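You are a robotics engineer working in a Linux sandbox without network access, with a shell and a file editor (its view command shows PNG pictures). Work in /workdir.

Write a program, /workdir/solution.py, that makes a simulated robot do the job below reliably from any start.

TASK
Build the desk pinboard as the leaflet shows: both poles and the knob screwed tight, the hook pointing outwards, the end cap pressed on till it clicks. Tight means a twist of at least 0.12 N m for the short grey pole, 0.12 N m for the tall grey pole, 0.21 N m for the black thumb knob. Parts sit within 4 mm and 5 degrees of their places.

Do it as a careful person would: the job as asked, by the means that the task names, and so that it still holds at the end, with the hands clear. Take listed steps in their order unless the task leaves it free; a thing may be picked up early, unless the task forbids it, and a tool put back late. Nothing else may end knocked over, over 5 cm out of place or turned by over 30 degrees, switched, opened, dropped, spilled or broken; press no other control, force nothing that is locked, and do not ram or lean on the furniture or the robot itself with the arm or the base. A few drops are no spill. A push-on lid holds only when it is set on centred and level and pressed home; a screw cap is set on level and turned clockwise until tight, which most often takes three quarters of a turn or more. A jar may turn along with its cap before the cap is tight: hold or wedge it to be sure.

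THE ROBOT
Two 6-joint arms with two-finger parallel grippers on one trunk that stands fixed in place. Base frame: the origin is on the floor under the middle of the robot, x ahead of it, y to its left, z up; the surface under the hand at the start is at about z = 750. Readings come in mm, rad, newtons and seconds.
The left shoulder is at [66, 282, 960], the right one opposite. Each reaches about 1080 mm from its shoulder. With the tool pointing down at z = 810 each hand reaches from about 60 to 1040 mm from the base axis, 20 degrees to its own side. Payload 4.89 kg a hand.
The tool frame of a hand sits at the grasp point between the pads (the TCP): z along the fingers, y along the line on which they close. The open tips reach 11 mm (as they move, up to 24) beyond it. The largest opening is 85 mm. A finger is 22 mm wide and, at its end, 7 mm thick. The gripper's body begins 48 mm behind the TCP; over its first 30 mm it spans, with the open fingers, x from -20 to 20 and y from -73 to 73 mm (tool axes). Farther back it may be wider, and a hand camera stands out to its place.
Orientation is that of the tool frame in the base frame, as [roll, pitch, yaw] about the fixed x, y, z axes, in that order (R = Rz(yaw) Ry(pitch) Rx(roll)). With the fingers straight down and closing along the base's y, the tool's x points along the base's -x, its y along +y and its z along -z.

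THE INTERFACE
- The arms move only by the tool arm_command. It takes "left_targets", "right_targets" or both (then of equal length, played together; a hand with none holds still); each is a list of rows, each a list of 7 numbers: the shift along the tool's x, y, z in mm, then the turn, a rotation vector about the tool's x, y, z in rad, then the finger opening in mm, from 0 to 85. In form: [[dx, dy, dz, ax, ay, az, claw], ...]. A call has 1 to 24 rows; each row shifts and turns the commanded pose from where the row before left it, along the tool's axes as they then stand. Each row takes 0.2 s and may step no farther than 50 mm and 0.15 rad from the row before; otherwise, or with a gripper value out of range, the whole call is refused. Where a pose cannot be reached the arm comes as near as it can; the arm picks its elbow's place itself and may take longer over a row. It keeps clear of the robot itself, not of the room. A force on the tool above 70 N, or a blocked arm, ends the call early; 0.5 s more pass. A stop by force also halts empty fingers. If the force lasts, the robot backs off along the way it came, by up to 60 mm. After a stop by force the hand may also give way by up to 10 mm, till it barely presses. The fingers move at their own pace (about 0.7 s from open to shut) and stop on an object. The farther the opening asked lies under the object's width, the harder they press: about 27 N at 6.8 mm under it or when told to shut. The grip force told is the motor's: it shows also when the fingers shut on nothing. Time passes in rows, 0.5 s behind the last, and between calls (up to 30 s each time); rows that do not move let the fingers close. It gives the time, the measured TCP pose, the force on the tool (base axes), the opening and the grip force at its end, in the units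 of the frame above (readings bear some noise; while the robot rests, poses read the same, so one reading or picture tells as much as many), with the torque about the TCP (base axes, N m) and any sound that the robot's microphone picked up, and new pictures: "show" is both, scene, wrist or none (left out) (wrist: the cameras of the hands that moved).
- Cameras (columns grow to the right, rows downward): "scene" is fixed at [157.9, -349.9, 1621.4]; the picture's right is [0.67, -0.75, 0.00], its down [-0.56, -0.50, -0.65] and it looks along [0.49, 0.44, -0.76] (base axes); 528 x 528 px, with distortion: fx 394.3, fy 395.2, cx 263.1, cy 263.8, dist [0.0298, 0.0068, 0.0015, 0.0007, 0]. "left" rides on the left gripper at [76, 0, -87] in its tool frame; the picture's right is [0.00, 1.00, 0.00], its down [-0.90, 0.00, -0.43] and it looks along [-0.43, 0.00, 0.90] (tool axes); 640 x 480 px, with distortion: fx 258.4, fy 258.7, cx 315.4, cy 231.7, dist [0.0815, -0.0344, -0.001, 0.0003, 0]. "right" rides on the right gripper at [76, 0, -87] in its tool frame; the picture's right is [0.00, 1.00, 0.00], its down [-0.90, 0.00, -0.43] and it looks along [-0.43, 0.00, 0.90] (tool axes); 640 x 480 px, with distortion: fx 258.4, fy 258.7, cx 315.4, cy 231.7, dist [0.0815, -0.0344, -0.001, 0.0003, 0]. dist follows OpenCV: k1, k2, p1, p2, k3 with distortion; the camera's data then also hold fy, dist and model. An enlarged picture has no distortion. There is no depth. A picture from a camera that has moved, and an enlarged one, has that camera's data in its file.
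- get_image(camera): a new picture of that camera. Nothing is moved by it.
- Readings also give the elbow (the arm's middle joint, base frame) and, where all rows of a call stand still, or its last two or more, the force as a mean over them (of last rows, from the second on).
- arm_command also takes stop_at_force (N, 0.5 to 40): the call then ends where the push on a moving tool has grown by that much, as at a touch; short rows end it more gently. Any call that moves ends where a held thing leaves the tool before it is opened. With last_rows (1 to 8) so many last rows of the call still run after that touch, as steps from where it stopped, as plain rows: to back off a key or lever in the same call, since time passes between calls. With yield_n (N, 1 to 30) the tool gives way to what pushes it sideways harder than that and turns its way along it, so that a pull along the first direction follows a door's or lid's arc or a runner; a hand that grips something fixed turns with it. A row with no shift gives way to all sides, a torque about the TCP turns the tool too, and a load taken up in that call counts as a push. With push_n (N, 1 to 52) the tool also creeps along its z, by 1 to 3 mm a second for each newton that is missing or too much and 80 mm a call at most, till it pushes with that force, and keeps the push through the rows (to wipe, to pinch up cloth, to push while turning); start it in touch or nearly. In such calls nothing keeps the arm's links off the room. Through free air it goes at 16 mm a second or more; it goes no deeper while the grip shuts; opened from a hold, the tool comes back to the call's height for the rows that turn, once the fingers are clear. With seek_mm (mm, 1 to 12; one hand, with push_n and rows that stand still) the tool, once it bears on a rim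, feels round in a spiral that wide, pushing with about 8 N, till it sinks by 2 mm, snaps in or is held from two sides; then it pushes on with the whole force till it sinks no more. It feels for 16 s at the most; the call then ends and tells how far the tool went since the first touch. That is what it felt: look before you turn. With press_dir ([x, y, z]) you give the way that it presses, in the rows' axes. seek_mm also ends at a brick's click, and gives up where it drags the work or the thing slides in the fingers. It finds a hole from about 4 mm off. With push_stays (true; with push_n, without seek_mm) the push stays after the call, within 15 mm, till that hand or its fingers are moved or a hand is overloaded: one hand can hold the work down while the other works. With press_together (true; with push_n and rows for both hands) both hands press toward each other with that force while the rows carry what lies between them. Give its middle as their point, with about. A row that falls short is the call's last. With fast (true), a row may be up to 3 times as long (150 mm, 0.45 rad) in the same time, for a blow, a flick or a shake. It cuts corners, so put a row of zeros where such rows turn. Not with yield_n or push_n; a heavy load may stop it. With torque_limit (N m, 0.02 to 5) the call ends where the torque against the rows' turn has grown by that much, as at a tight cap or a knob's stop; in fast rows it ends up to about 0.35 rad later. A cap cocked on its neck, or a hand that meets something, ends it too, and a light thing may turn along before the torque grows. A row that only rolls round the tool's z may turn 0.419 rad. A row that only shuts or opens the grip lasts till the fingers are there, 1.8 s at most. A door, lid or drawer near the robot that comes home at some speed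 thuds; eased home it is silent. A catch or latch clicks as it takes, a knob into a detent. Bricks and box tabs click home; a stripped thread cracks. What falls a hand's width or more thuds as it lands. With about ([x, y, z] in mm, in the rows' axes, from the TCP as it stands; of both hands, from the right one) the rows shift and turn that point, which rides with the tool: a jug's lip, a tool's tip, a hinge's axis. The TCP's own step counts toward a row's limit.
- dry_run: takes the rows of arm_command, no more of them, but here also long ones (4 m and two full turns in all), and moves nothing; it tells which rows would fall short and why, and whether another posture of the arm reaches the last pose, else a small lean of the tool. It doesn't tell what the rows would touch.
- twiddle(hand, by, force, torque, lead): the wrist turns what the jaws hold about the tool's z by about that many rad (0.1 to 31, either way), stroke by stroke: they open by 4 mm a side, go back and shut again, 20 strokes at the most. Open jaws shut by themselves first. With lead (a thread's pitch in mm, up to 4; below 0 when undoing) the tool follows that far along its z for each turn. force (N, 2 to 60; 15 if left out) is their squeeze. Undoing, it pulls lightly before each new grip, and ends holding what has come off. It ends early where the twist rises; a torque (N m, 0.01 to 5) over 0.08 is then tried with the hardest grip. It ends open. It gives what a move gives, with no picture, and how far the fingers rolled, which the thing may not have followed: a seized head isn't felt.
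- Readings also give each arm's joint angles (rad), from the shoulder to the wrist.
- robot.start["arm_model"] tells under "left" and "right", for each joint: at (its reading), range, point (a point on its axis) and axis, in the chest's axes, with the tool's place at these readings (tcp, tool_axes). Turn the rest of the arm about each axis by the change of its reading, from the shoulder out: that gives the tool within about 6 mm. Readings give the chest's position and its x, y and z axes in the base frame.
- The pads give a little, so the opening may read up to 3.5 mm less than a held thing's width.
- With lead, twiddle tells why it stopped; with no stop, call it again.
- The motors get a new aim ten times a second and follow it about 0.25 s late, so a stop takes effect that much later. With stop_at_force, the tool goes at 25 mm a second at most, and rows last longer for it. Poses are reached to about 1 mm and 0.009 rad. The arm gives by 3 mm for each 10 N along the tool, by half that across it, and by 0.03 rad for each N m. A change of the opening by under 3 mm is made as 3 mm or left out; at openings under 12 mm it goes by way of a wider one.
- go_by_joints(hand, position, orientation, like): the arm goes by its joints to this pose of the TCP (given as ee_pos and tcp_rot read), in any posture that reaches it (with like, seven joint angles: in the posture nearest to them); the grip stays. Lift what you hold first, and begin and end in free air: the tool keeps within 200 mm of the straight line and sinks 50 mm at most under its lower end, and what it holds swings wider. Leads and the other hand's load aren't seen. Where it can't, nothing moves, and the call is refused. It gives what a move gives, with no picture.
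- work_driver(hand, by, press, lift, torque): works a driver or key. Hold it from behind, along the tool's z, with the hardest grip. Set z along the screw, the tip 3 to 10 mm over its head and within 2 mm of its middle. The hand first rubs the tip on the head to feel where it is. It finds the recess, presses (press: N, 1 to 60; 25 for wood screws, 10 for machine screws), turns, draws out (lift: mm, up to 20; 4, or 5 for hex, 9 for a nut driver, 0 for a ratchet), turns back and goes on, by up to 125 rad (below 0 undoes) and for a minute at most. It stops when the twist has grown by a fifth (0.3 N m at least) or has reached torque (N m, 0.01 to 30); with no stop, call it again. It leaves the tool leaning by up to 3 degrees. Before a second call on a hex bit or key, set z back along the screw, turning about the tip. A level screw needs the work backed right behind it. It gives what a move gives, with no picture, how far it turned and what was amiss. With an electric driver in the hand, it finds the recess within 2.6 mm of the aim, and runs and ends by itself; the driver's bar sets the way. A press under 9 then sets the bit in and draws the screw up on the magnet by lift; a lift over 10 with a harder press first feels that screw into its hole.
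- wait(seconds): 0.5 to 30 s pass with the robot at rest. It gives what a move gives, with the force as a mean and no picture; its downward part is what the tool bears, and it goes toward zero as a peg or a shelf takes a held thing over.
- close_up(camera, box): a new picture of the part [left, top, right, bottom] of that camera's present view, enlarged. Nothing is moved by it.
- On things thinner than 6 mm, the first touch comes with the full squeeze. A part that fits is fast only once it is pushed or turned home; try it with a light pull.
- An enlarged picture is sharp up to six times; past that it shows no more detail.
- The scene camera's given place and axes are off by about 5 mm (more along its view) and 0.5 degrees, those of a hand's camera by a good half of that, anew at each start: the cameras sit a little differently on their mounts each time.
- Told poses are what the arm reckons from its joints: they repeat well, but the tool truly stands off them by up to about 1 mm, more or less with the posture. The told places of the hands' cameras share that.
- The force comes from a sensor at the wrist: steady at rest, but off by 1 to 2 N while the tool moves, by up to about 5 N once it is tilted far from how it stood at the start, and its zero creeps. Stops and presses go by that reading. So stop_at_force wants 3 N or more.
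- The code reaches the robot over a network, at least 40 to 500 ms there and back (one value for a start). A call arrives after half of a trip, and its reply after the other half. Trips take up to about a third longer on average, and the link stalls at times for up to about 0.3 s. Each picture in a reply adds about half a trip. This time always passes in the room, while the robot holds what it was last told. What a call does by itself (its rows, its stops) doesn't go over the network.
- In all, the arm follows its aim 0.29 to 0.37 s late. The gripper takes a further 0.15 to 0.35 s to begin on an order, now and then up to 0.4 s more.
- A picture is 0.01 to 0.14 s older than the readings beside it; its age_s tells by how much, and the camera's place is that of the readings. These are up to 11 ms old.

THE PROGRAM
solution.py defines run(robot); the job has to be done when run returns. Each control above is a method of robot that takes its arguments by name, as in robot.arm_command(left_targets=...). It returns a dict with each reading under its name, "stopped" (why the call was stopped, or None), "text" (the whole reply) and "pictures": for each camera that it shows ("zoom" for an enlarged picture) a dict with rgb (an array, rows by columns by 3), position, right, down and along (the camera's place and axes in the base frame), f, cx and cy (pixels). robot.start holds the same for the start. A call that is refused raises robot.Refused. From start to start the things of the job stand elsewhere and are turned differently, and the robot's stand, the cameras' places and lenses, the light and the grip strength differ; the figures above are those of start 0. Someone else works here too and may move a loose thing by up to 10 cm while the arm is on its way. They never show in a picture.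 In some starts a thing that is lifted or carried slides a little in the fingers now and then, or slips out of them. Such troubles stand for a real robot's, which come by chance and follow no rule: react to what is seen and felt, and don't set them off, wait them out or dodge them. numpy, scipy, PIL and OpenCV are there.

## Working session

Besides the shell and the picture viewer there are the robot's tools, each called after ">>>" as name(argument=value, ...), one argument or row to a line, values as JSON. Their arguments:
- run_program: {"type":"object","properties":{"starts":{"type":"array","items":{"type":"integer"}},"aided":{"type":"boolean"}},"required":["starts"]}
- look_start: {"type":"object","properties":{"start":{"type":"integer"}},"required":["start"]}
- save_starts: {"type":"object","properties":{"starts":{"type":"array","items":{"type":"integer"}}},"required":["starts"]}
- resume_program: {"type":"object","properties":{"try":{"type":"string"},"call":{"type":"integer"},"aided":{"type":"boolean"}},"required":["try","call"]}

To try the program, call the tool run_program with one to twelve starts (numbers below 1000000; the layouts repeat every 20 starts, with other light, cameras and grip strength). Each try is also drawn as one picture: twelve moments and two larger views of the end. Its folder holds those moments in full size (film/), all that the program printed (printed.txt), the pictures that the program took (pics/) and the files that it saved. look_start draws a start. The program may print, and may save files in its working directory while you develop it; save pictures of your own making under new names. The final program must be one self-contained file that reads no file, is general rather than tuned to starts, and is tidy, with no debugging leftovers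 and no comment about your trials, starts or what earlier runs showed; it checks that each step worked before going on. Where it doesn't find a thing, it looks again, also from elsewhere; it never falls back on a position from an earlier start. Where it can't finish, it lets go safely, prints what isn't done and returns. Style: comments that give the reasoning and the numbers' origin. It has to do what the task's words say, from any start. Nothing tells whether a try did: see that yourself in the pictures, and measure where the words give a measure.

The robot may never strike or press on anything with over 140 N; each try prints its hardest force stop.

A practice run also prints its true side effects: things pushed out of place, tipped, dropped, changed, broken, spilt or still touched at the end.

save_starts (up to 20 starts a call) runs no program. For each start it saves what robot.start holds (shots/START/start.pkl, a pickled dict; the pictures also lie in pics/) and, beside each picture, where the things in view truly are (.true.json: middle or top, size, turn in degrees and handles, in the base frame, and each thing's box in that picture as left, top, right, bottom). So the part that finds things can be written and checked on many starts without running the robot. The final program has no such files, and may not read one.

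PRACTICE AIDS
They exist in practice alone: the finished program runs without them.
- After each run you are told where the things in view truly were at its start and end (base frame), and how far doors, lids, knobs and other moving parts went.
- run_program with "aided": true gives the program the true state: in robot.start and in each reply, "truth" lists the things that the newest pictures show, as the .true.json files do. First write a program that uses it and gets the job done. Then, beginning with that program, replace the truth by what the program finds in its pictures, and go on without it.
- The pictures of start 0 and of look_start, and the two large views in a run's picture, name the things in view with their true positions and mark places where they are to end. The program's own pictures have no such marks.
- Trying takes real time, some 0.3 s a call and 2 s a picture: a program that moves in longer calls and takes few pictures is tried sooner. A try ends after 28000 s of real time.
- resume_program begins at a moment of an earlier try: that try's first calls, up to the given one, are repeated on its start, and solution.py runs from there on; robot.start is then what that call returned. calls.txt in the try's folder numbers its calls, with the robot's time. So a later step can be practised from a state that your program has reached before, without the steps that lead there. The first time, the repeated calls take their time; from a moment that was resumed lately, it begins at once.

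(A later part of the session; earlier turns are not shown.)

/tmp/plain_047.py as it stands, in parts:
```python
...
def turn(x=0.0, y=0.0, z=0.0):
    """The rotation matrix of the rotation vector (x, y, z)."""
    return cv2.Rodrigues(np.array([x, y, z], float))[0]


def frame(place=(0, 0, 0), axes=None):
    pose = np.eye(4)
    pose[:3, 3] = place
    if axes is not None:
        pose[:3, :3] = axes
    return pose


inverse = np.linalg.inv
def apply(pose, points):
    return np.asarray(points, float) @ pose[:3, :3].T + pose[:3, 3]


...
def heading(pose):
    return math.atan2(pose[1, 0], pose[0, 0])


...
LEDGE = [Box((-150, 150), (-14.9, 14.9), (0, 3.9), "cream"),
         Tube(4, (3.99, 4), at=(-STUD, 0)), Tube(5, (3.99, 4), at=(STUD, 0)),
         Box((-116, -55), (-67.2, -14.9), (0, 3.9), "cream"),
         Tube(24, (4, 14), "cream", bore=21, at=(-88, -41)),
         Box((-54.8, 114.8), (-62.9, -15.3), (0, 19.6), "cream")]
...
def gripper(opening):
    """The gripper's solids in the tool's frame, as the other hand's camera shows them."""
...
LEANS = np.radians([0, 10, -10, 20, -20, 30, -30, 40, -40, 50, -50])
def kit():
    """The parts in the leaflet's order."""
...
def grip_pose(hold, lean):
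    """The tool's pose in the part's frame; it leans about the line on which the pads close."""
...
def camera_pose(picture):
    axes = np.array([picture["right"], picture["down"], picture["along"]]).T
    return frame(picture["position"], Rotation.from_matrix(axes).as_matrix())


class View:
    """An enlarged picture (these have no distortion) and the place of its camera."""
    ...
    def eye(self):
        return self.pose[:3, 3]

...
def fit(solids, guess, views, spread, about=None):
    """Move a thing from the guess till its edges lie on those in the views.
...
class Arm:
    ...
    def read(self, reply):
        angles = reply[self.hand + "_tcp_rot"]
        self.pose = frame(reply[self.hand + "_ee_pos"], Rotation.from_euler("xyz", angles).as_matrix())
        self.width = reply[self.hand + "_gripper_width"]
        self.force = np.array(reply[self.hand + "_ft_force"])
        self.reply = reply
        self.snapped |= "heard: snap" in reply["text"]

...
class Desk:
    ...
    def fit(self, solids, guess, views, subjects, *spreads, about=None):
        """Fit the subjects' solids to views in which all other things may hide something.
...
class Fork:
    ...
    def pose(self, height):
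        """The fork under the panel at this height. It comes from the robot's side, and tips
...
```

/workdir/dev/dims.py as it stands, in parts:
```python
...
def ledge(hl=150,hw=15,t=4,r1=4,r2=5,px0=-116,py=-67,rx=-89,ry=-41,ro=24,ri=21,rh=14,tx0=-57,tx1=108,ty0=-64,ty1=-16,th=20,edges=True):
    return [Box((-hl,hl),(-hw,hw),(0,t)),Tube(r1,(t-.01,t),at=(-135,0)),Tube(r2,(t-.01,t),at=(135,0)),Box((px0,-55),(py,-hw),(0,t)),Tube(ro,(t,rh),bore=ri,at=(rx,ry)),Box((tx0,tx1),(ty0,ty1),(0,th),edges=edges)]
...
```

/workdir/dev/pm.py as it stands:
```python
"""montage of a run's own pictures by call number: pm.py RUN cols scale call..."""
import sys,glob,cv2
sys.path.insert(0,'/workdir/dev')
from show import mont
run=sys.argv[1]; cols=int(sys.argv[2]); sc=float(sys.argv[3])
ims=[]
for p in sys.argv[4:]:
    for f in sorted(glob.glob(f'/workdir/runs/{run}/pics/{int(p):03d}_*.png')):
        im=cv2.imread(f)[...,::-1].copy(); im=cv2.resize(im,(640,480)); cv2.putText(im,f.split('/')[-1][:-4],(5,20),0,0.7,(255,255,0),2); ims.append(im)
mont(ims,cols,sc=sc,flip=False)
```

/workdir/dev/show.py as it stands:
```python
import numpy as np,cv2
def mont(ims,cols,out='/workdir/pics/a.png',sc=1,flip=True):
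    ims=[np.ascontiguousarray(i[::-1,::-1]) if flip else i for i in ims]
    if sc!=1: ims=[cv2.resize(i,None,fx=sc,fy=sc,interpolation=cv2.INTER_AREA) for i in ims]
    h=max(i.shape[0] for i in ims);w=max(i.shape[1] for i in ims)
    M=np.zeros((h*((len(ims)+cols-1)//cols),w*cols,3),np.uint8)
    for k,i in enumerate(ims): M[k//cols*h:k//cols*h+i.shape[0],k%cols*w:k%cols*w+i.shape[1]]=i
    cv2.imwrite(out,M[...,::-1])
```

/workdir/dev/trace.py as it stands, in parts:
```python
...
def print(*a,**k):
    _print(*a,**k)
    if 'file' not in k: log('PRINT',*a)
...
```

View /workdir/pics/a.png

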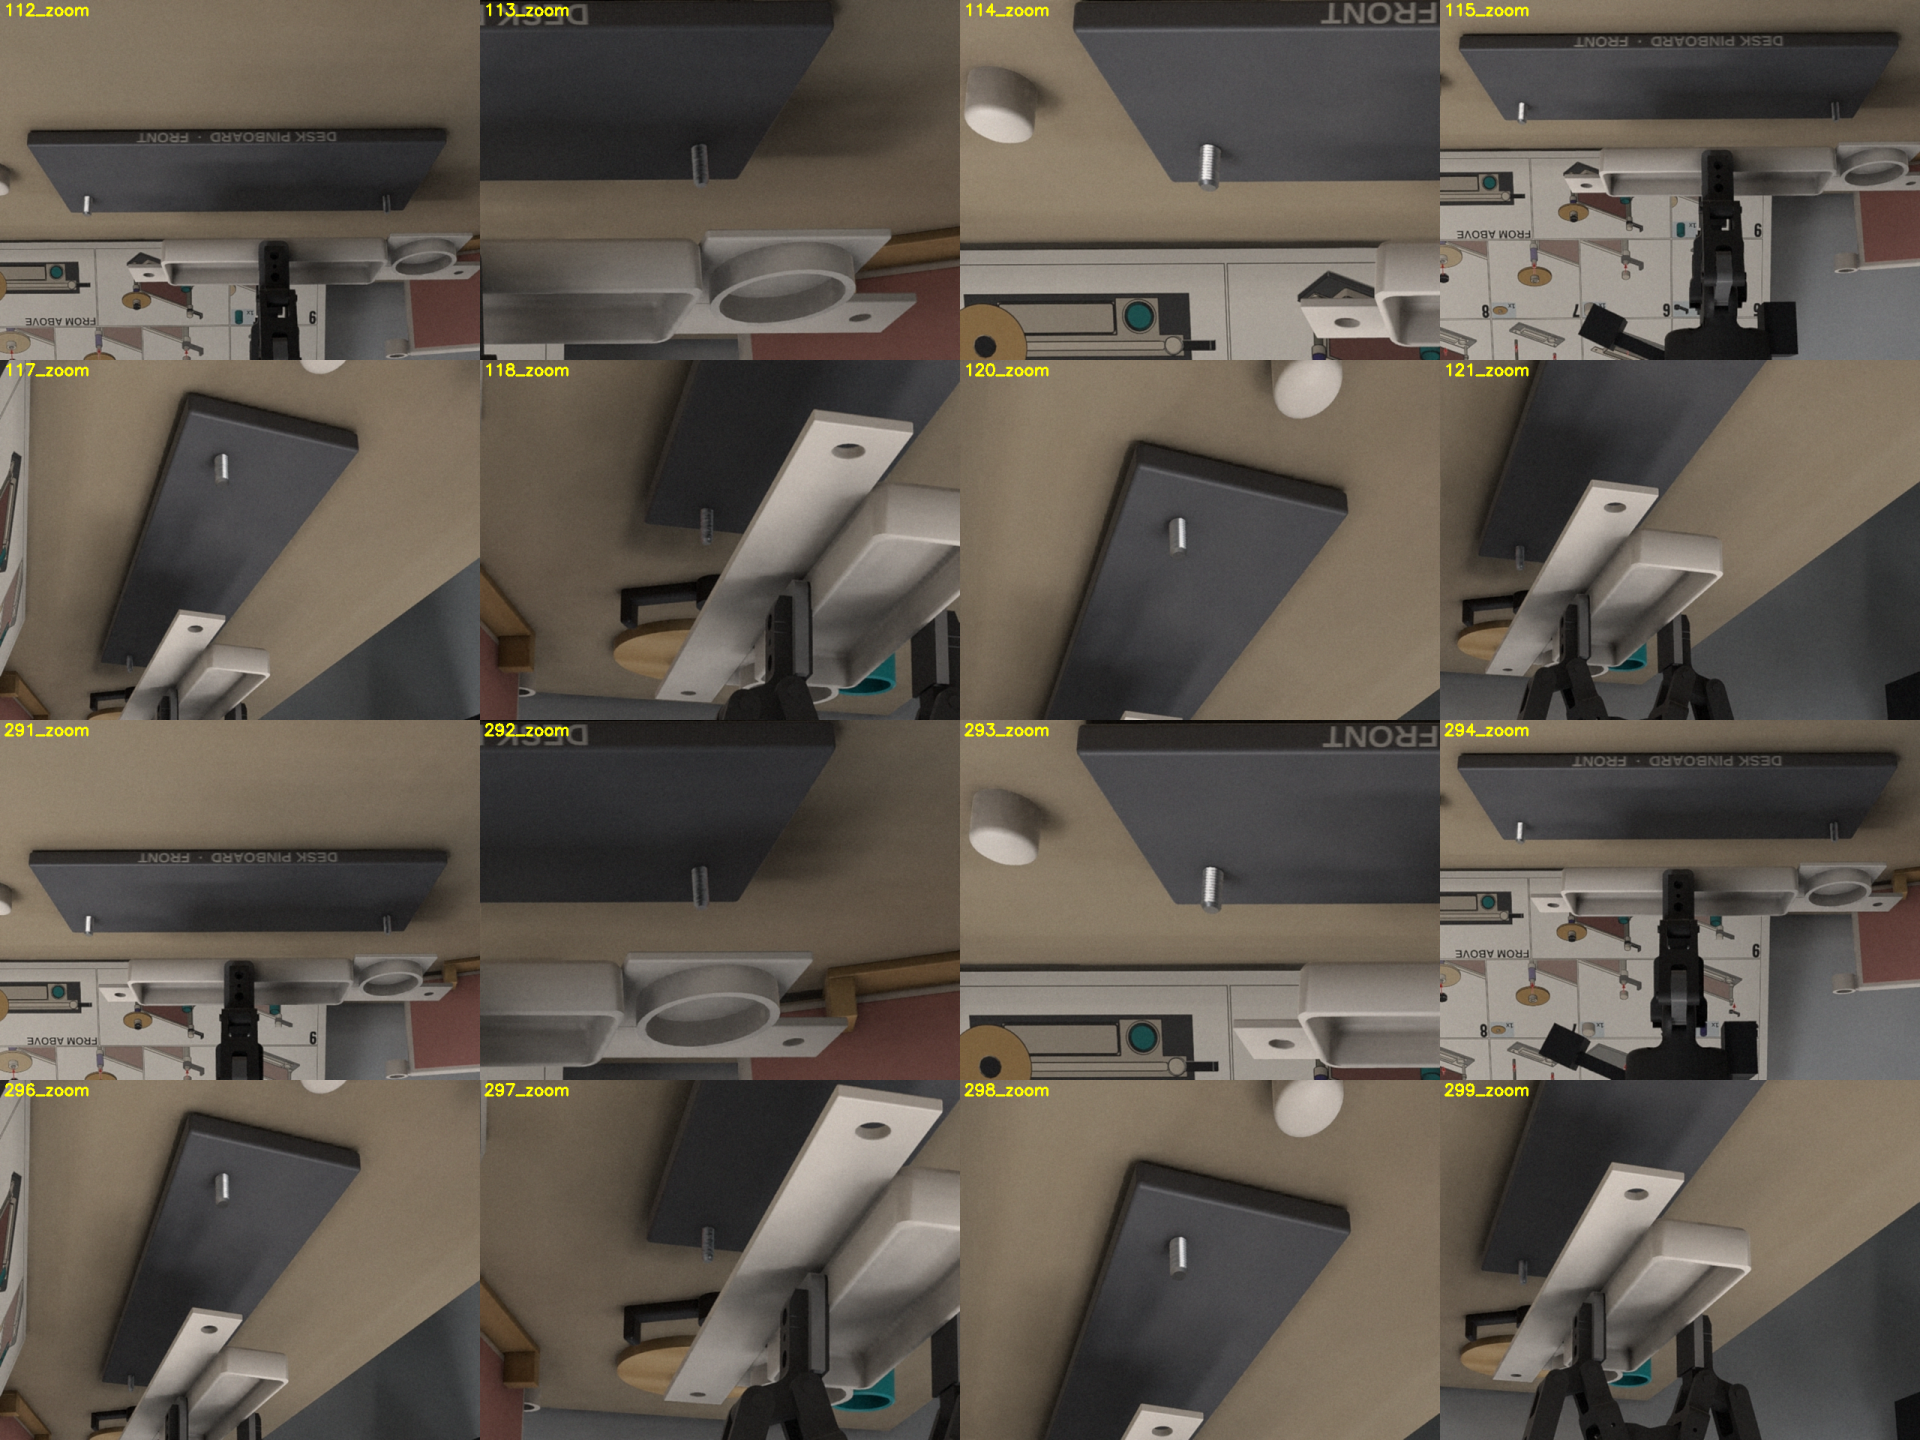

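```bash
cd /workdir && python dev/pm.py 049_start206 3 0.8 101 106 193 197 281 286; cat runs/049_start206/pics/106_zoom.json; cat dev/trace.py | head -80
```

```text
{"position": [577.9, 156.6, 865.4], "right": [0.9938, 0.1108, -0.0006], "down": [0.1002, -0.8963, 0.4318], "along": [0.0473, -0.4293, -0.9019], "f": 253.7, "cx": 313.3, "cy": 227.6, "age_s": 0.051}

# ---- dev tracing
import pickle,time,traceback,sys
LOG=open('log.txt','w')
np.set_printoptions(precision=2,suppress=True,linewidth=200)
def log(*a): print(*a,file=LOG,flush=True)
_print=print
def print(*a,**k):
    _print(*a,**k)
    if 'file' not in k: log('PRINT',*a)
def ps(P): return 'None' if P is None else f"{P[:3,3].round(1)} r{np.degrees(rotvec(P[:3,:3]/np.linalg.norm(P[:3,:3],axis=0))).round(1)}"
N=[0]; JOB=[]; TAG=['start']; QUIET=[0]
def snap(tag,view,*bodies):
    im=view.rgb.copy()
    for pose,solids in bodies:
        for u,v in Edges(view,solids,pose,8).pixels: cv2.circle(im,(int(round(u*16)),int(round(v*16))),14,(255,0,0),-1,cv2.LINE_AA,4)
    N[0]+=1; cv2.imwrite(f'v{N[0]:03d}_{tag}.jpg',im[::-1,::-1,::-1],[1,80])
def st(a,tag):
    r=a.reply; extra=[l[:110] for l in r['text'].split('\n') if not l.startswith(('left_','right_','chest','t:','left j','right j','stopped'))]
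    rel='rel '+ps(inverse(JOB[0].goal(a.part))@a.pose@a.in_hand) if a.part else ''
    log(f"    [{tag}] t{r['t']:.0f} p{a.pose[:3,3]} F{a.force} T{np.array(r[a.hand+'_ft_torque'])} w{a.width} {rel} {'STOP '+r['stopped'][:130] if r['stopped'] else ''} {extra or ''}")
def ser(solids): return [(type(s).__name__,s.__dict__) for s in solids]
def serv(v): return dict(png=cv2.imencode('.png',v.rgb)[1],hand=v.hand,f=v.f,centre=v.centre,told=v.told,pose=v.pose,screens=[(p,ser(s)) for p,s in v.screens])
def hook(cls,name,after=None,before=None):
    f=getattr(cls,name)
    def g(self,*a,**k):
        if before: before(self,*a,**k)
        t=time.process_time(); r=f(self,*a,**k)
        if after: after(self,r,time.process_time()-t,*a,**k)
        return r
    setattr(cls,name,g)
SAID=set()
def a_follow(s,r,dt,poses,**o):
    if r and r[-60:] not in SAID and len(SAID)<6: SAID.add(r[-60:]); log('FULLTEXT',r)
    miss=np.linalg.norm((s.pose-poses[-1])[:3,3])
    if r or 'push_n' in o or miss>3.5 or 'heard' in s.reply['text']: st(s,f'{s.hand} n{len(poses)} {o} miss{miss:.1f}')
hook(Arm,'follow',a_follow)
hook(Arm,'grip',lambda s,r,dt,w:w==0 and st(s,'shut'))
hook(Arm,'weigh',lambda s,r,dt:s.part and log(f"    w {(inverse(JOB[0].goal(s.part))@s.pose@s.in_hand)[:3,3]} F{r[0]} T{r[1]}"))
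hook(Arm,'read',lambda s,r,dt,reply:'fingers rolled' in reply['text'] and st(s,'twiddle'))
FITS=[]
def a_fit(s,f,dt,solids,guess,views,subjects,*spreads,about=None):
    fr=sys._getframe(2)
    while fr.f_code.co_name.startswith('<') or fr.f_code.co_name in('fitted','measure'): fr=fr.f_back
    who=fr.f_code.co_name
    if who=='refine': return
    if who=='fit_board': who='rough' if spreads[0][0]>2 else 'exact'
    rec=(s,f,who,solids,guess,[v.behind(s.bodies(*subjects)) for v in views],subjects,spreads,about)
    if who in('sight','make_out','measure_loose'): FITS.append(rec)
    else: show_fit(*rec)
def show_fit(s,f,who,solids,guess,V,subjects,spreads,about):
    what='board' if subjects[0] is s.base or who=='exact' or len(solids)!=len(subjects[0].solids) or solids[0] is not subjects[0].solids[0] else 'part'
    tag=f"{TAG[0].replace(' ','')}_{who.replace('measure_','')}_{what}"
    d=inverse(about if about is not None else frame(guess[:3,3]))
    log(f'  fit v{N[0]+1} {tag} sup {f.support:.2f} n{f.count} shift',ps(d@f.pose@inverse(guess)@inverse(d)))
    if f.support<.55 or who=='make_out': pickle.dump(dict(solids=ser(solids),guess=guess,views=[serv(v) for v in V],spread=spreads[-1],about=about,fit=tuple(f),part=subjects[0].name,lead=subjects[0].pose,state=state(s)),open(f'f{N[0]+1:03d}_{tag}.pkl','wb'))
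    for v in V[:0 if who=='rough' and f.support>.55 else None]: snap(tag,v,(f.pose,solids))
_sight=Witness.sight
def sight(s,*a):
    FITS.clear()
    try: return _sight(s,*a)
    finally:
        if len(FITS)>1: log('    guesses',*[f'{r[1].support:.2f}/{r[1].evidence:.0f}/z{(r[1].pose-FITS[0][4])[2,3]:.0f}' for r in FITS])
        if FITS: show_fit(*max(FITS,key=lambda r:r[1].evidence))
Witness.sight=sight
_loose=Desk.measure_loose
def measure_loose(s,*a):
    FITS.clear()
    try: return _loose(s,*a)
    finally:
        if FITS: show_fit(*max(FITS,key=lambda r:r[1].evidence))
Desk.measure_loose=measure_loose
def tilt(P): return math.degrees(math.acos(np.clip(P[2,2],-1,1)))
def a_make(s,f,dt,part,views):
    show_fit(*next(r for r in FITS if r[1] is f))
    rival=max([r[1].evidence for r in FITS if r[1].pose[:3,2]@f.pose[:3,2]<.8]+[-99])
    mouth=[round(float(mouth_seen(part,r[1].pose,r[5])),2) for r in FITS if r[1] is f or r is FITS[-1]] if part.mouth else ''
    log(f'  MADE {part.name} lead {apply(part.pose,part.middle).round()} t{tilt(part.pose):.0f} -> {apply(f.pose,part.middle).round()} t{tilt(f.pose):.0f} sup {f.support:.2f} ev {f.evidence:.0f} rival {rival:.0f} mouth {mouth} sunk {s.sunk(part,f.pose)} ({dt:.0f}s)')
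hook(Desk,'make_out',a_make,lambda *a:FITS.clear())
```

View /workdir/pics/a.png

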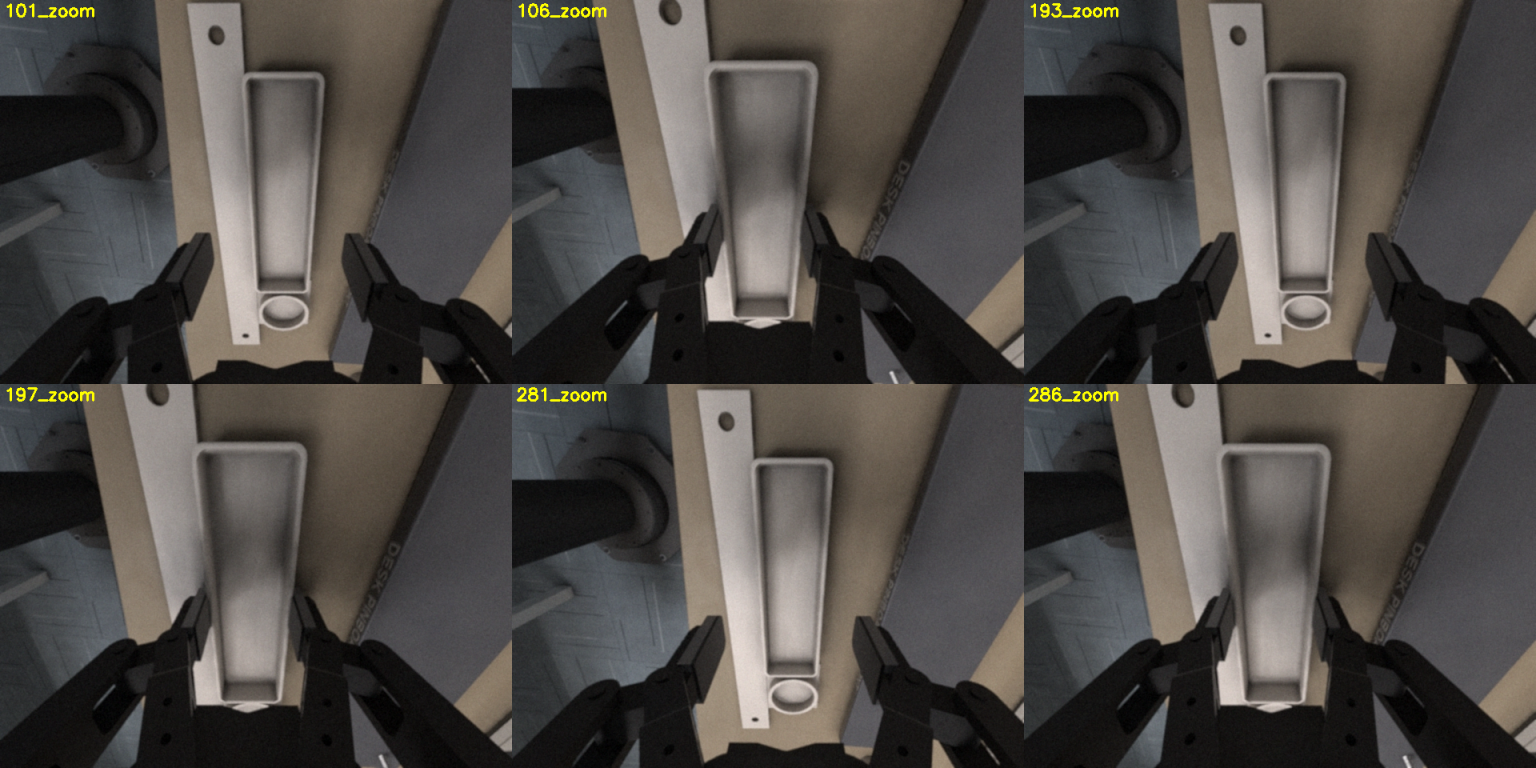

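```bash
cd /workdir && cat > dev/t_ledge.py <<'EOF'
import sys,glob,json,cv2,numpy as np,math,importlib.util
spec=importlib.util.spec_from_file_location('S',sys.argv[1]); S=importlib.util.module_from_spec(spec); spec.loader.exec_module(S)
from types import SimpleNamespace
globals().update({k:v for k,v in vars(S).items() if not k.startswith('__')})
CAM=frame((76,0,-87),Rotation.from_matrix(np.array([[0,1,0],[-0.90,0,-0.43],[-0.43,0,0.90]]).T).as_matrix())
def load(f,w):
    d=json.load(open(f)); d['rgb']=cv2.imread(f[:-4]+'png')[...,::-1]
    tool=camera_pose(d)@inverse(CAM)
    return View(d,'x',np.eye(4),[(tool,gripper(w))]),tool
for run in sorted(glob.glob('runs/04[789]_start*')):
    fs=sorted(glob.glob(run+'/pics/*_zoom.json'),key=lambda f:int(f.split('/')[-1].split('_')[0]))
    for a,b in zip(fs,fs[1:]):
        pa,pb=(np.array(json.load(open(f))['position']) for f in (a,b))
        if np.linalg.norm((pa-pb)[:2])<8 and 50<pa[2]-pb[2]<60:
            va,ta=load(a,70); vb,tb=load(b,47)
            best=None
            for hold in kit()[0].holds:
              for lean in LEANS:
                g=tb@inverse(grip_pose(hold,lean))
                if g[2,2]>.995:
                    g=frame((*g[:2,3],750),turn(z=heading(g)))
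                    f=fit(LEDGE,g,[va],(6,6,4,0.01,0.01,0.04),g@frame((0,-26,10)))
                    if best is None or f.evidence>best.evidence: best=f
            if best is None: continue
            out=[]
            for x in range(-108,109,12):
                g=best.pose@frame((x,0,0)); f=fit(LEDGE,g,[vb],(6,6,1,0,0,0.04),frame(apply(g,(0,-26,10))))
                out.append((f.evidence,f.support,f.count,(inverse(best.pose)@f.pose)[0,3],x))
            z=out[9]; m=max(out); r=max(o for o in out if abs(o[3])>8)
            print(run[5:],b[-13:-10],f'hover sup {best.support:.2f} | x=0: ev {z[0]:.0f} sup {z[1]:.2f} n{z[2]} dx {z[3]:.1f} | best rival ev {r[0]:.0f} sup {r[1]:.2f} n{r[2]} dx {r[3]:.0f}',flush=True)
EOF
timeout 560 python dev/t_ledge.py /tmp/plain_047.py
```

```text
047_start208 085 hover sup 0.94 | x=0: ev 84 sup 0.86 n181 dx -0.3 | best rival ev 70 sup 0.77 n189 dx 23
047_start209 083 hover sup 0.90 | x=0: ev 151 sup 0.86 n329 dx -0.0 | best rival ev 77 sup 0.81 n187 dx -48
047_start214 081 hover sup 0.92 | x=0: ev 79 sup 0.87 n168 dx -0.3 | best rival ev 67 sup 0.75 n193 dx 30
047_start215 082 hover sup 0.86 | x=0: ev 143 sup 0.81 n347 dx 0.2 | best rival ev 78 sup 0.78 n207 dx -50
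047_start217 080 hover sup 0.86 | x=0: ev 118 sup 0.77 n316 dx -0.3 | best rival ev 65 sup 0.66 n246 dx -116
047_start219 080 hover sup 0.89 | x=0: ev 149 sup 0.87 n319 dx -0.2 | best rival ev 75 sup 0.84 n170 dx -48
048_start200 080 hover sup 0.88 | x=0: ev 156 sup 0.87 n330 dx -0.7 | best rival ev 86 sup 0.85 n190 dx -48
048_start201 083 hover sup 0.89 | x=0: ev 150 sup 0.83 n350 dx -0.0 | best rival ev 84 sup 0.80 n208 dx -51
048_start202 083 hover sup 0.90 | x=0: ev 150 sup 0.86 n325 dx -0.1 | best rival ev 79 sup 0.84 n181 dx -48
048_start203 083 hover sup 0.88 | x=0: ev 141 sup 0.82 n336 dx 0.2 | best rival ev 69 sup 0.77 n189 dx -48
048_start204 083 hover sup 0.87 | x=0: ev 120 sup 0.76 n336 dx -0.2 | best rival ev 66 sup 0.69 n225 dx -84
048_start205 083 hover sup 0.88 | x=0: ev 140 sup 0.81 n342 dx 0.0 | best rival ev 71 sup 0.74 n207 dx -48
049_start206 106 hover sup 0.83 | x=0: ev 66 sup 0.78 n175 dx 0.3 | best rival ev 65 sup 0.61 n315 dx 58
049_start206 197 hover sup 0.84 | x=0: ev 66 sup 0.78 n174 dx 0.5 | best rival ev 66 sup 0.59 n342 dx 63
049_start206 286 hover sup 0.83 | x=0: ev 66 sup 0.77 n176 dx 0.4 | best rival ev 64 sup 0.56 n400 dx 76
049_start207 083 hover sup 0.90 | x=0: ev 149 sup 0.86 n324 dx 0.2 | best rival ev 64 sup 0.68 n231 dx -105
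049_start210 083 hover sup 0.91 | x=0: ev 79 sup 0.86 n173 dx 0.2 | best rival ev 67 sup 0.76 n188 dx 30
049_start211 109 hover sup 0.90 | x=0: ev 139 sup 0.82 n331 dx 0.4 | best rival ev 76 sup 0.77 n204 dx -60
049_start212 184 hover sup 0.88 | x=0: ev 140 sup 0.83 n329 dx -0.2 | best rival ev 72 sup 0.77 n196 dx -46
049_start213 080 hover sup 0.89 | x=0: ev 139 sup 0.82 n328 dx -0.0 | best rival ev 64 sup 0.70 n214 dx -83
```

```bash
cd /workdir && python - <<'EOF'
s=open('dev/t_ledge.py').read()
s=s[:s.index("            z=out[9]")]+'''            ALL.append((run[5:],out))
import pickle; pickle.dump(ALL,open('/tmp/ledge.pkl','wb'))
'''
s=s.replace("for run in sorted","ALL=[]\nfor run in sorted")
open('dev/t_ledge2.py','w').write(s)
EOF
python dev/t_ledge2.py /tmp/plain_047.py; python - <<'EOF'
import pickle,numpy as np
A=pickle.load(open('/tmp/ledge.pkl','rb'))
for name,key in [('sup',lambda o:o[1]),('.55',lambda o:(o[1]-.55)*o[2]),('.6',lambda o:(o[1]-.6)*o[2]),('.65',lambda o:(o[1]-.65)*o[2]),('(s-.4)sqrt n',lambda o:(o[1]-.4)*o[2]**.5),('(s-.4) n^.3',lambda o:(o[1]-.4)*o[2]**.3)]:
    print(name,[round(key(out[9])/max(key(o) for o in out if abs(o[3])>8),2) for _,out in A])
EOF
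```

```text
sup [1.12, 1.05, 1.06, 1.04, 0.99, 1.03, 1.02, 1.03, 1.03, 1.07, 1.06, 1.09, 1.07, 1.1, 1.09, 1.19, 1.08, 1.04, 1.08, 1.14]
.55 [1.35, 2.05, 1.28, 1.92, 1.86, 2.06, 1.84, 1.85, 1.93, 2.2, 2.07, 2.24, 1.38, 1.18, 1.24, 3.19, 1.38, 1.92, 2.13, 2.65]
.6 [1.46, 2.12, 1.33, 1.99, 1.85, 2.1, 1.86, 1.89, 1.96, 2.32, 2.26, 2.45, 1.49, 1.34, 1.41, 3.8, 1.5, 1.98, 2.26, 3.05]
.65 [1.66, 2.23, 1.39, 2.11, 1.83, 2.15, 1.9, 1.95, 2.01, 2.55, 2.76, 2.89, 1.75, 1.74, 1.9, 5.26, 1.62, 2.08, 2.51, 4.02]
(s-.4)sqrt n [1.22, 1.47, 1.16, 1.41, 1.36, 1.46, 1.37, 1.38, 1.41, 1.52, 1.46, 1.54, 1.19, 1.11, 1.14, 1.9, 1.23, 1.41, 1.5, 1.7]
(s-.4) n^.3 [1.23, 1.31, 1.14, 1.27, 1.2, 1.29, 1.23, 1.24, 1.25, 1.35, 1.32, 1.4, 1.17, 1.15, 1.17, 1.7, 1.2, 1.27, 1.35, 1.53]
```

```bash
cd /workdir && awk '{printf "%s:%s:%s  ", $1,$2,substr($4,1,5); if (NR%10==0) print ""}' runs/049_start211/calls.txt | grep -n "wait" | tail -5; python - <<'EOF'
import glob,json
fs=sorted(glob.glob('/workdir/runs/049_start211/pics/*_zoom.json'),key=lambda f:int(f.split('/')[-1].split('_')[0]))
for f in fs:
    k=int(f.split('/')[-1].split('_')[0]); d=json.load(open(f))
    if k>540 and d['position'][2]<1000 and d['along'][2]<-0.8: print(k,d['position'],d['along'],d['f'])
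print(fs[-1])
EOF
```

```text
53:521:1328.1:arm_c  522:1329.8:arm_c  523:1331.8:arm_c  524:1334.9:arm_c  525:1336.0:wait  526:1337.2:wait  527:1340.4:arm_c  528:1342.7:arm_c  529:1346.2:arm_c  530:1346.3:close  
67:661:1713.0:arm_c  662:1713.1:close  663:1717.2:arm_c  664:1717.3:close  665:1721.7:wait  666:1722.8:wait  667:1727.0:arm_c  668:1730.5:arm_c  669:1730.6:close  670:1732.8:arm_c  
81:801:2070.0:close  802:2076.7:arm_c  803:2080.2:arm_c  804:2080.3:close  805:2084.4:arm_c  806:2084.6:close  807:2088.8:wait  808:2089.9:wait  809:2094.1:arm_c  810:2097.7:arm_c  
97:961:2521.9:wait  962:2523.1:wait  963:2524.6:arm_c  964:2526.2:arm_c  965:2527.7:arm_c  966:2530.9:arm_c  967:2532.8:arm_c  968:2536.3:arm_c  969:2536.4:close  970:2538.8:arm_c  
103:1021:2692.8:arm_c  1022:2695.7:arm_c  1023:2697.6:arm_c  1024:2699.6:arm_c  1025:2700.7:wait  1026:2701.8:wait  1027:2703.3:arm_c  1028:2704.9:arm_c  1029:2706.4:arm_c  1030:2709.6:arm_c  
570 [485.4, -197.9, 920.6] [0.4147, 0.1299, -0.9007] 1551.0
/workdir/runs/049_start211/pics/1200_zoom.json
```

```bash
cd /workdir && python - <<'EOF'
import glob,json
fs=sorted(glob.glob('/workdir/runs/049_start211/pics/*_zoom.json'),key=lambda f:int(f.split('/')[-1].split('_')[0]))
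for f in fs:
    k=int(f.split('/')[-1].split('_')[0]); d=json.load(open(f))
    if k>1000 and d['f']>600: print(k,d['position'],d['along'],d['f'])
EOF
```

```text
1002 [727.3, -378.6, 904.9] [-0.2553, 0.947, -0.195] 977.0
1005 [763.7, 5.5, 956.7] [-0.4546, -0.7805, -0.429] 889.1
1007 [764.2, -293.1, 1170.1] [0.517, -0.5195, -0.6803] 1352.9
1009 [622.2, -449.4, 944.6] [0.9802, -0.0073, -0.1976] 1291.4
1012 [557.1, 301.8, 1098.7] [0.4928, -0.85, -0.1857] 928.5
1014 [509.9, -55.6, 1100.4] [0.6948, 0.6918, -0.1969] 923.5
1018 [602.9, -271.2, 1050.6] [0.2002, 0.4101, -0.8898] 1414.1
1052 [591.6, -389.7, 1085.9] [0.2325, 0.8709, -0.433] 938.6
1055 [640.4, -77.0, 1133.8] [0.0015, -0.7348, -0.6782] 1068.5
1057 [762.7, -312.2, 1184.0] [0.5192, -0.5206, -0.6778] 1353.8
1059 [632.3, -390.5, 957.6] [0.9472, -0.253, -0.1969] 1216.5
1062 [691.1, -67.3, 1079.6] [-0.0007, 0.7329, -0.6804] 1311.0
1065 [804.1, 298.2, 908.9] [-0.4897, -0.8507, -0.1911] 933.5
1068 [706.9, -303.4, 1023.6] [0.694, -0.694, -0.1917] 1157.4
1070 [741.7, -339.1, 1092.6] [0.6376, -0.6405, -0.4282] 1089.8
1072 [681.9, -350.8, 974.8] [0.8507, -0.4898, -0.1909] 933.9
1074 [767.1, -270.9, 1240.9] [0.3695, -0.635, -0.6783] 1387.4
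1077 [555.5, 302.2, 1099.6] [0.4926, -0.849, -0.1908] 933.5
1079 [509.7, -55.3, 1099.2] [0.6973, 0.6905, -0.1923] 918.6
1084 [620.6, -273.4, 1058.4] [0.102, 0.4205, -0.9016] 1414.1
1117 [638.6, -433.7, 1029.3] [-0.0005, 0.9811, -0.1934] 1042.8
1120 [729.8, -113.7, 1131.1] [-0.5215, -0.5188, -0.6775] 879.7
1122 [762.5, -310.8, 1188.5] [0.5191, -0.5147, -0.6824] 1364.5
1124 [631.8, -391.6, 960.9] [0.9484, -0.251, -0.1934] 1216.5
1126 [705.4, -301.7, 1028.2] [0.6969, -0.6891, -0.1988] 1157.4
1128 [751.5, -227.8, 1171.9] [0.4531, -0.7784, -0.4345] 1387.4
1131 [691.4, -66.1, 1079.4] [0.0013, 0.7335, -0.6797] 1311.0
1134 [803.0, 298.3, 909.2] [-0.4817, -0.8542, -0.196] 933.5
1137 [772.0, -273.9, 1240.4] [0.3677, -0.6361, -0.6783] 1376.3
1139 [685.3, -353.7, 975.5] [0.852, -0.4867, -0.1928] 938.6
1143 [557.1, 302.4, 1100.3] [0.4958, -0.8469, -0.192] 928.5
1145 [510.2, -56.0, 1098.2] [0.6931, 0.6949, -0.1918] 913.4
1168 [591.2, -385.5, 1083.4] [0.2295, 0.8714, -0.4335] 938.6
1171 [734.4, -37.4, 1084.1] [-0.4511, -0.783, -0.4282] 889.1
1173 [763.1, -310.8, 1183.7] [0.5183, -0.5186, -0.68] 1352.9
1175 [632.4, -390.3, 957.3] [0.9471, -0.2545, -0.1954] 1225.0
1178 [578.3, 310.2, 905.4] [0.4937, -0.8488, -0.1893] 933.5
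1181 [692.2, -54.3, 1076.5] [0.0036, 0.7314, -0.682] 1311.0
1184 [732.8, -212.3, 1108.6] [0.4928, -0.8484, -0.1934] 1173.8
1186 [763.0, -351.5, 1242.6] [0.5169, -0.5179, -0.6816] 1103.8
1188 [754.1, -331.1, 1245.5] [0.5172, -0.5182, -0.6811] 1364.5
1190 [653.4, -340.0, 1018.5] [0.8501, -0.4889, -0.1956] 1173.8
1193 [556.7, 302.0, 1098.8] [0.4952, -0.8481, -0.1886] 928.5
1195 [510.9, -56.3, 1098.7] [0.6916, 0.697, -0.1896] 918.6
1200 [617.0, -276.2, 1056.6] [0.1022, 0.4223, -0.9007] 1415.5
```

```bash
cd /workdir && python dev/pm.py 049_start211 4 0.6 1002 1005 1007 1009 1012 1014 1018 1077 1079 1084 1195 1200
```

```text
(no output)
```

View /workdir/pics/a.png

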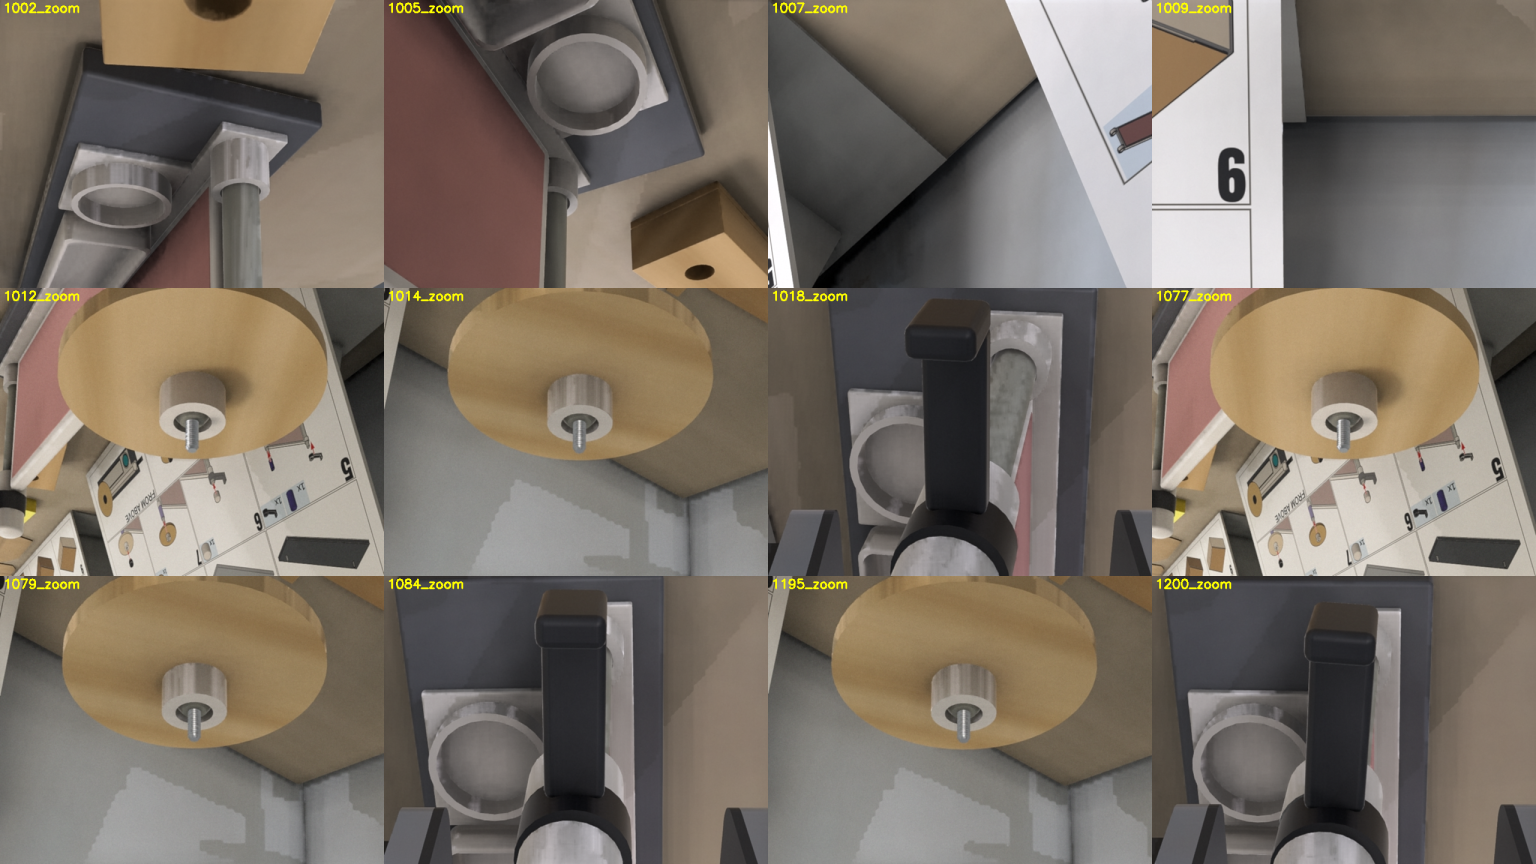

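```bash
cd /workdir && python - <<'EOF'
L=[l.split() for l in open('runs/049_start213/calls.txt')]
# a recovery begins with two waits in a row
for a,b in zip(L,L[1:]):
    if a[3]=='wait' and b[3]=='wait': print('recover at',a[0],a[1])
import glob,json
fs=sorted(glob.glob('/workdir/runs/049_start213/pics/*_zoom.json'),key=lambda f:int(f.split('/')[-1].split('_')[0]))
n=0; closes=[l for l in L if l[3]=='close_up']
print(len(fs),len(closes))
m={int(c[0]):f.split('/')[-1][:-10] for c,f in zip(closes,fs)}
for a,b in zip(L,L[1:]):
    if a[3]=='wait' and b[3]=='wait': print([(k,m[k]) for k in m if int(a[0])-22<k<int(a[0])])
EOF
```

```text
recover at 433 1129.4
236 236
[(412, '456'), (417, '462'), (425, '470'), (426, '471'), (427, '472'), (430, '475'), (431, '476'), (432, '477')]
```

```bash
cd /workdir && python dev/pm.py 049_start213 4 0.75 462 470 471 472 475 476 477; sed -n 415,450p runs/049_start213/calls.txt | tr '\n' ';'
```

```text
415 1088.3 s arm_command;416 1091.7 s arm_command;417 1091.8 s close_up;418 1093.1 s arm_command;419 1096.0 s arm_command;420 1097.9 s arm_command;421 1099.8 s arm_command;422 1105.6 s arm_command;423 1107.7 s arm_command;424 1112.9 s arm_command;425 1113.1 s close_up;426 1113.3 s close_up;427 1114.6 s close_up;428 1121.6 s arm_command;429 1124.1 s arm_command;430 1124.3 s close_up;431 1124.5 s close_up;432 1125.6 s close_up;433 1129.4 s wait;434 1130.5 s wait;435 1135.3 s arm_command;436 1141.1 s arm_command;437 1142.8 s arm_command;438 1145.6 s arm_command;439 1145.8 s close_up;440 1147.7 s arm_command;441 1147.8 s close_up;442 1150.2 s arm_command;443 1150.3 s close_up;444 1152.0 s arm_command;445 1152.2 s close_up;446 1155.7 s arm_command;447 1169.2 s arm_command;448 1170.9 s arm_command;449 1174.7 s arm_command;450 1174.8 s close_up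;
```

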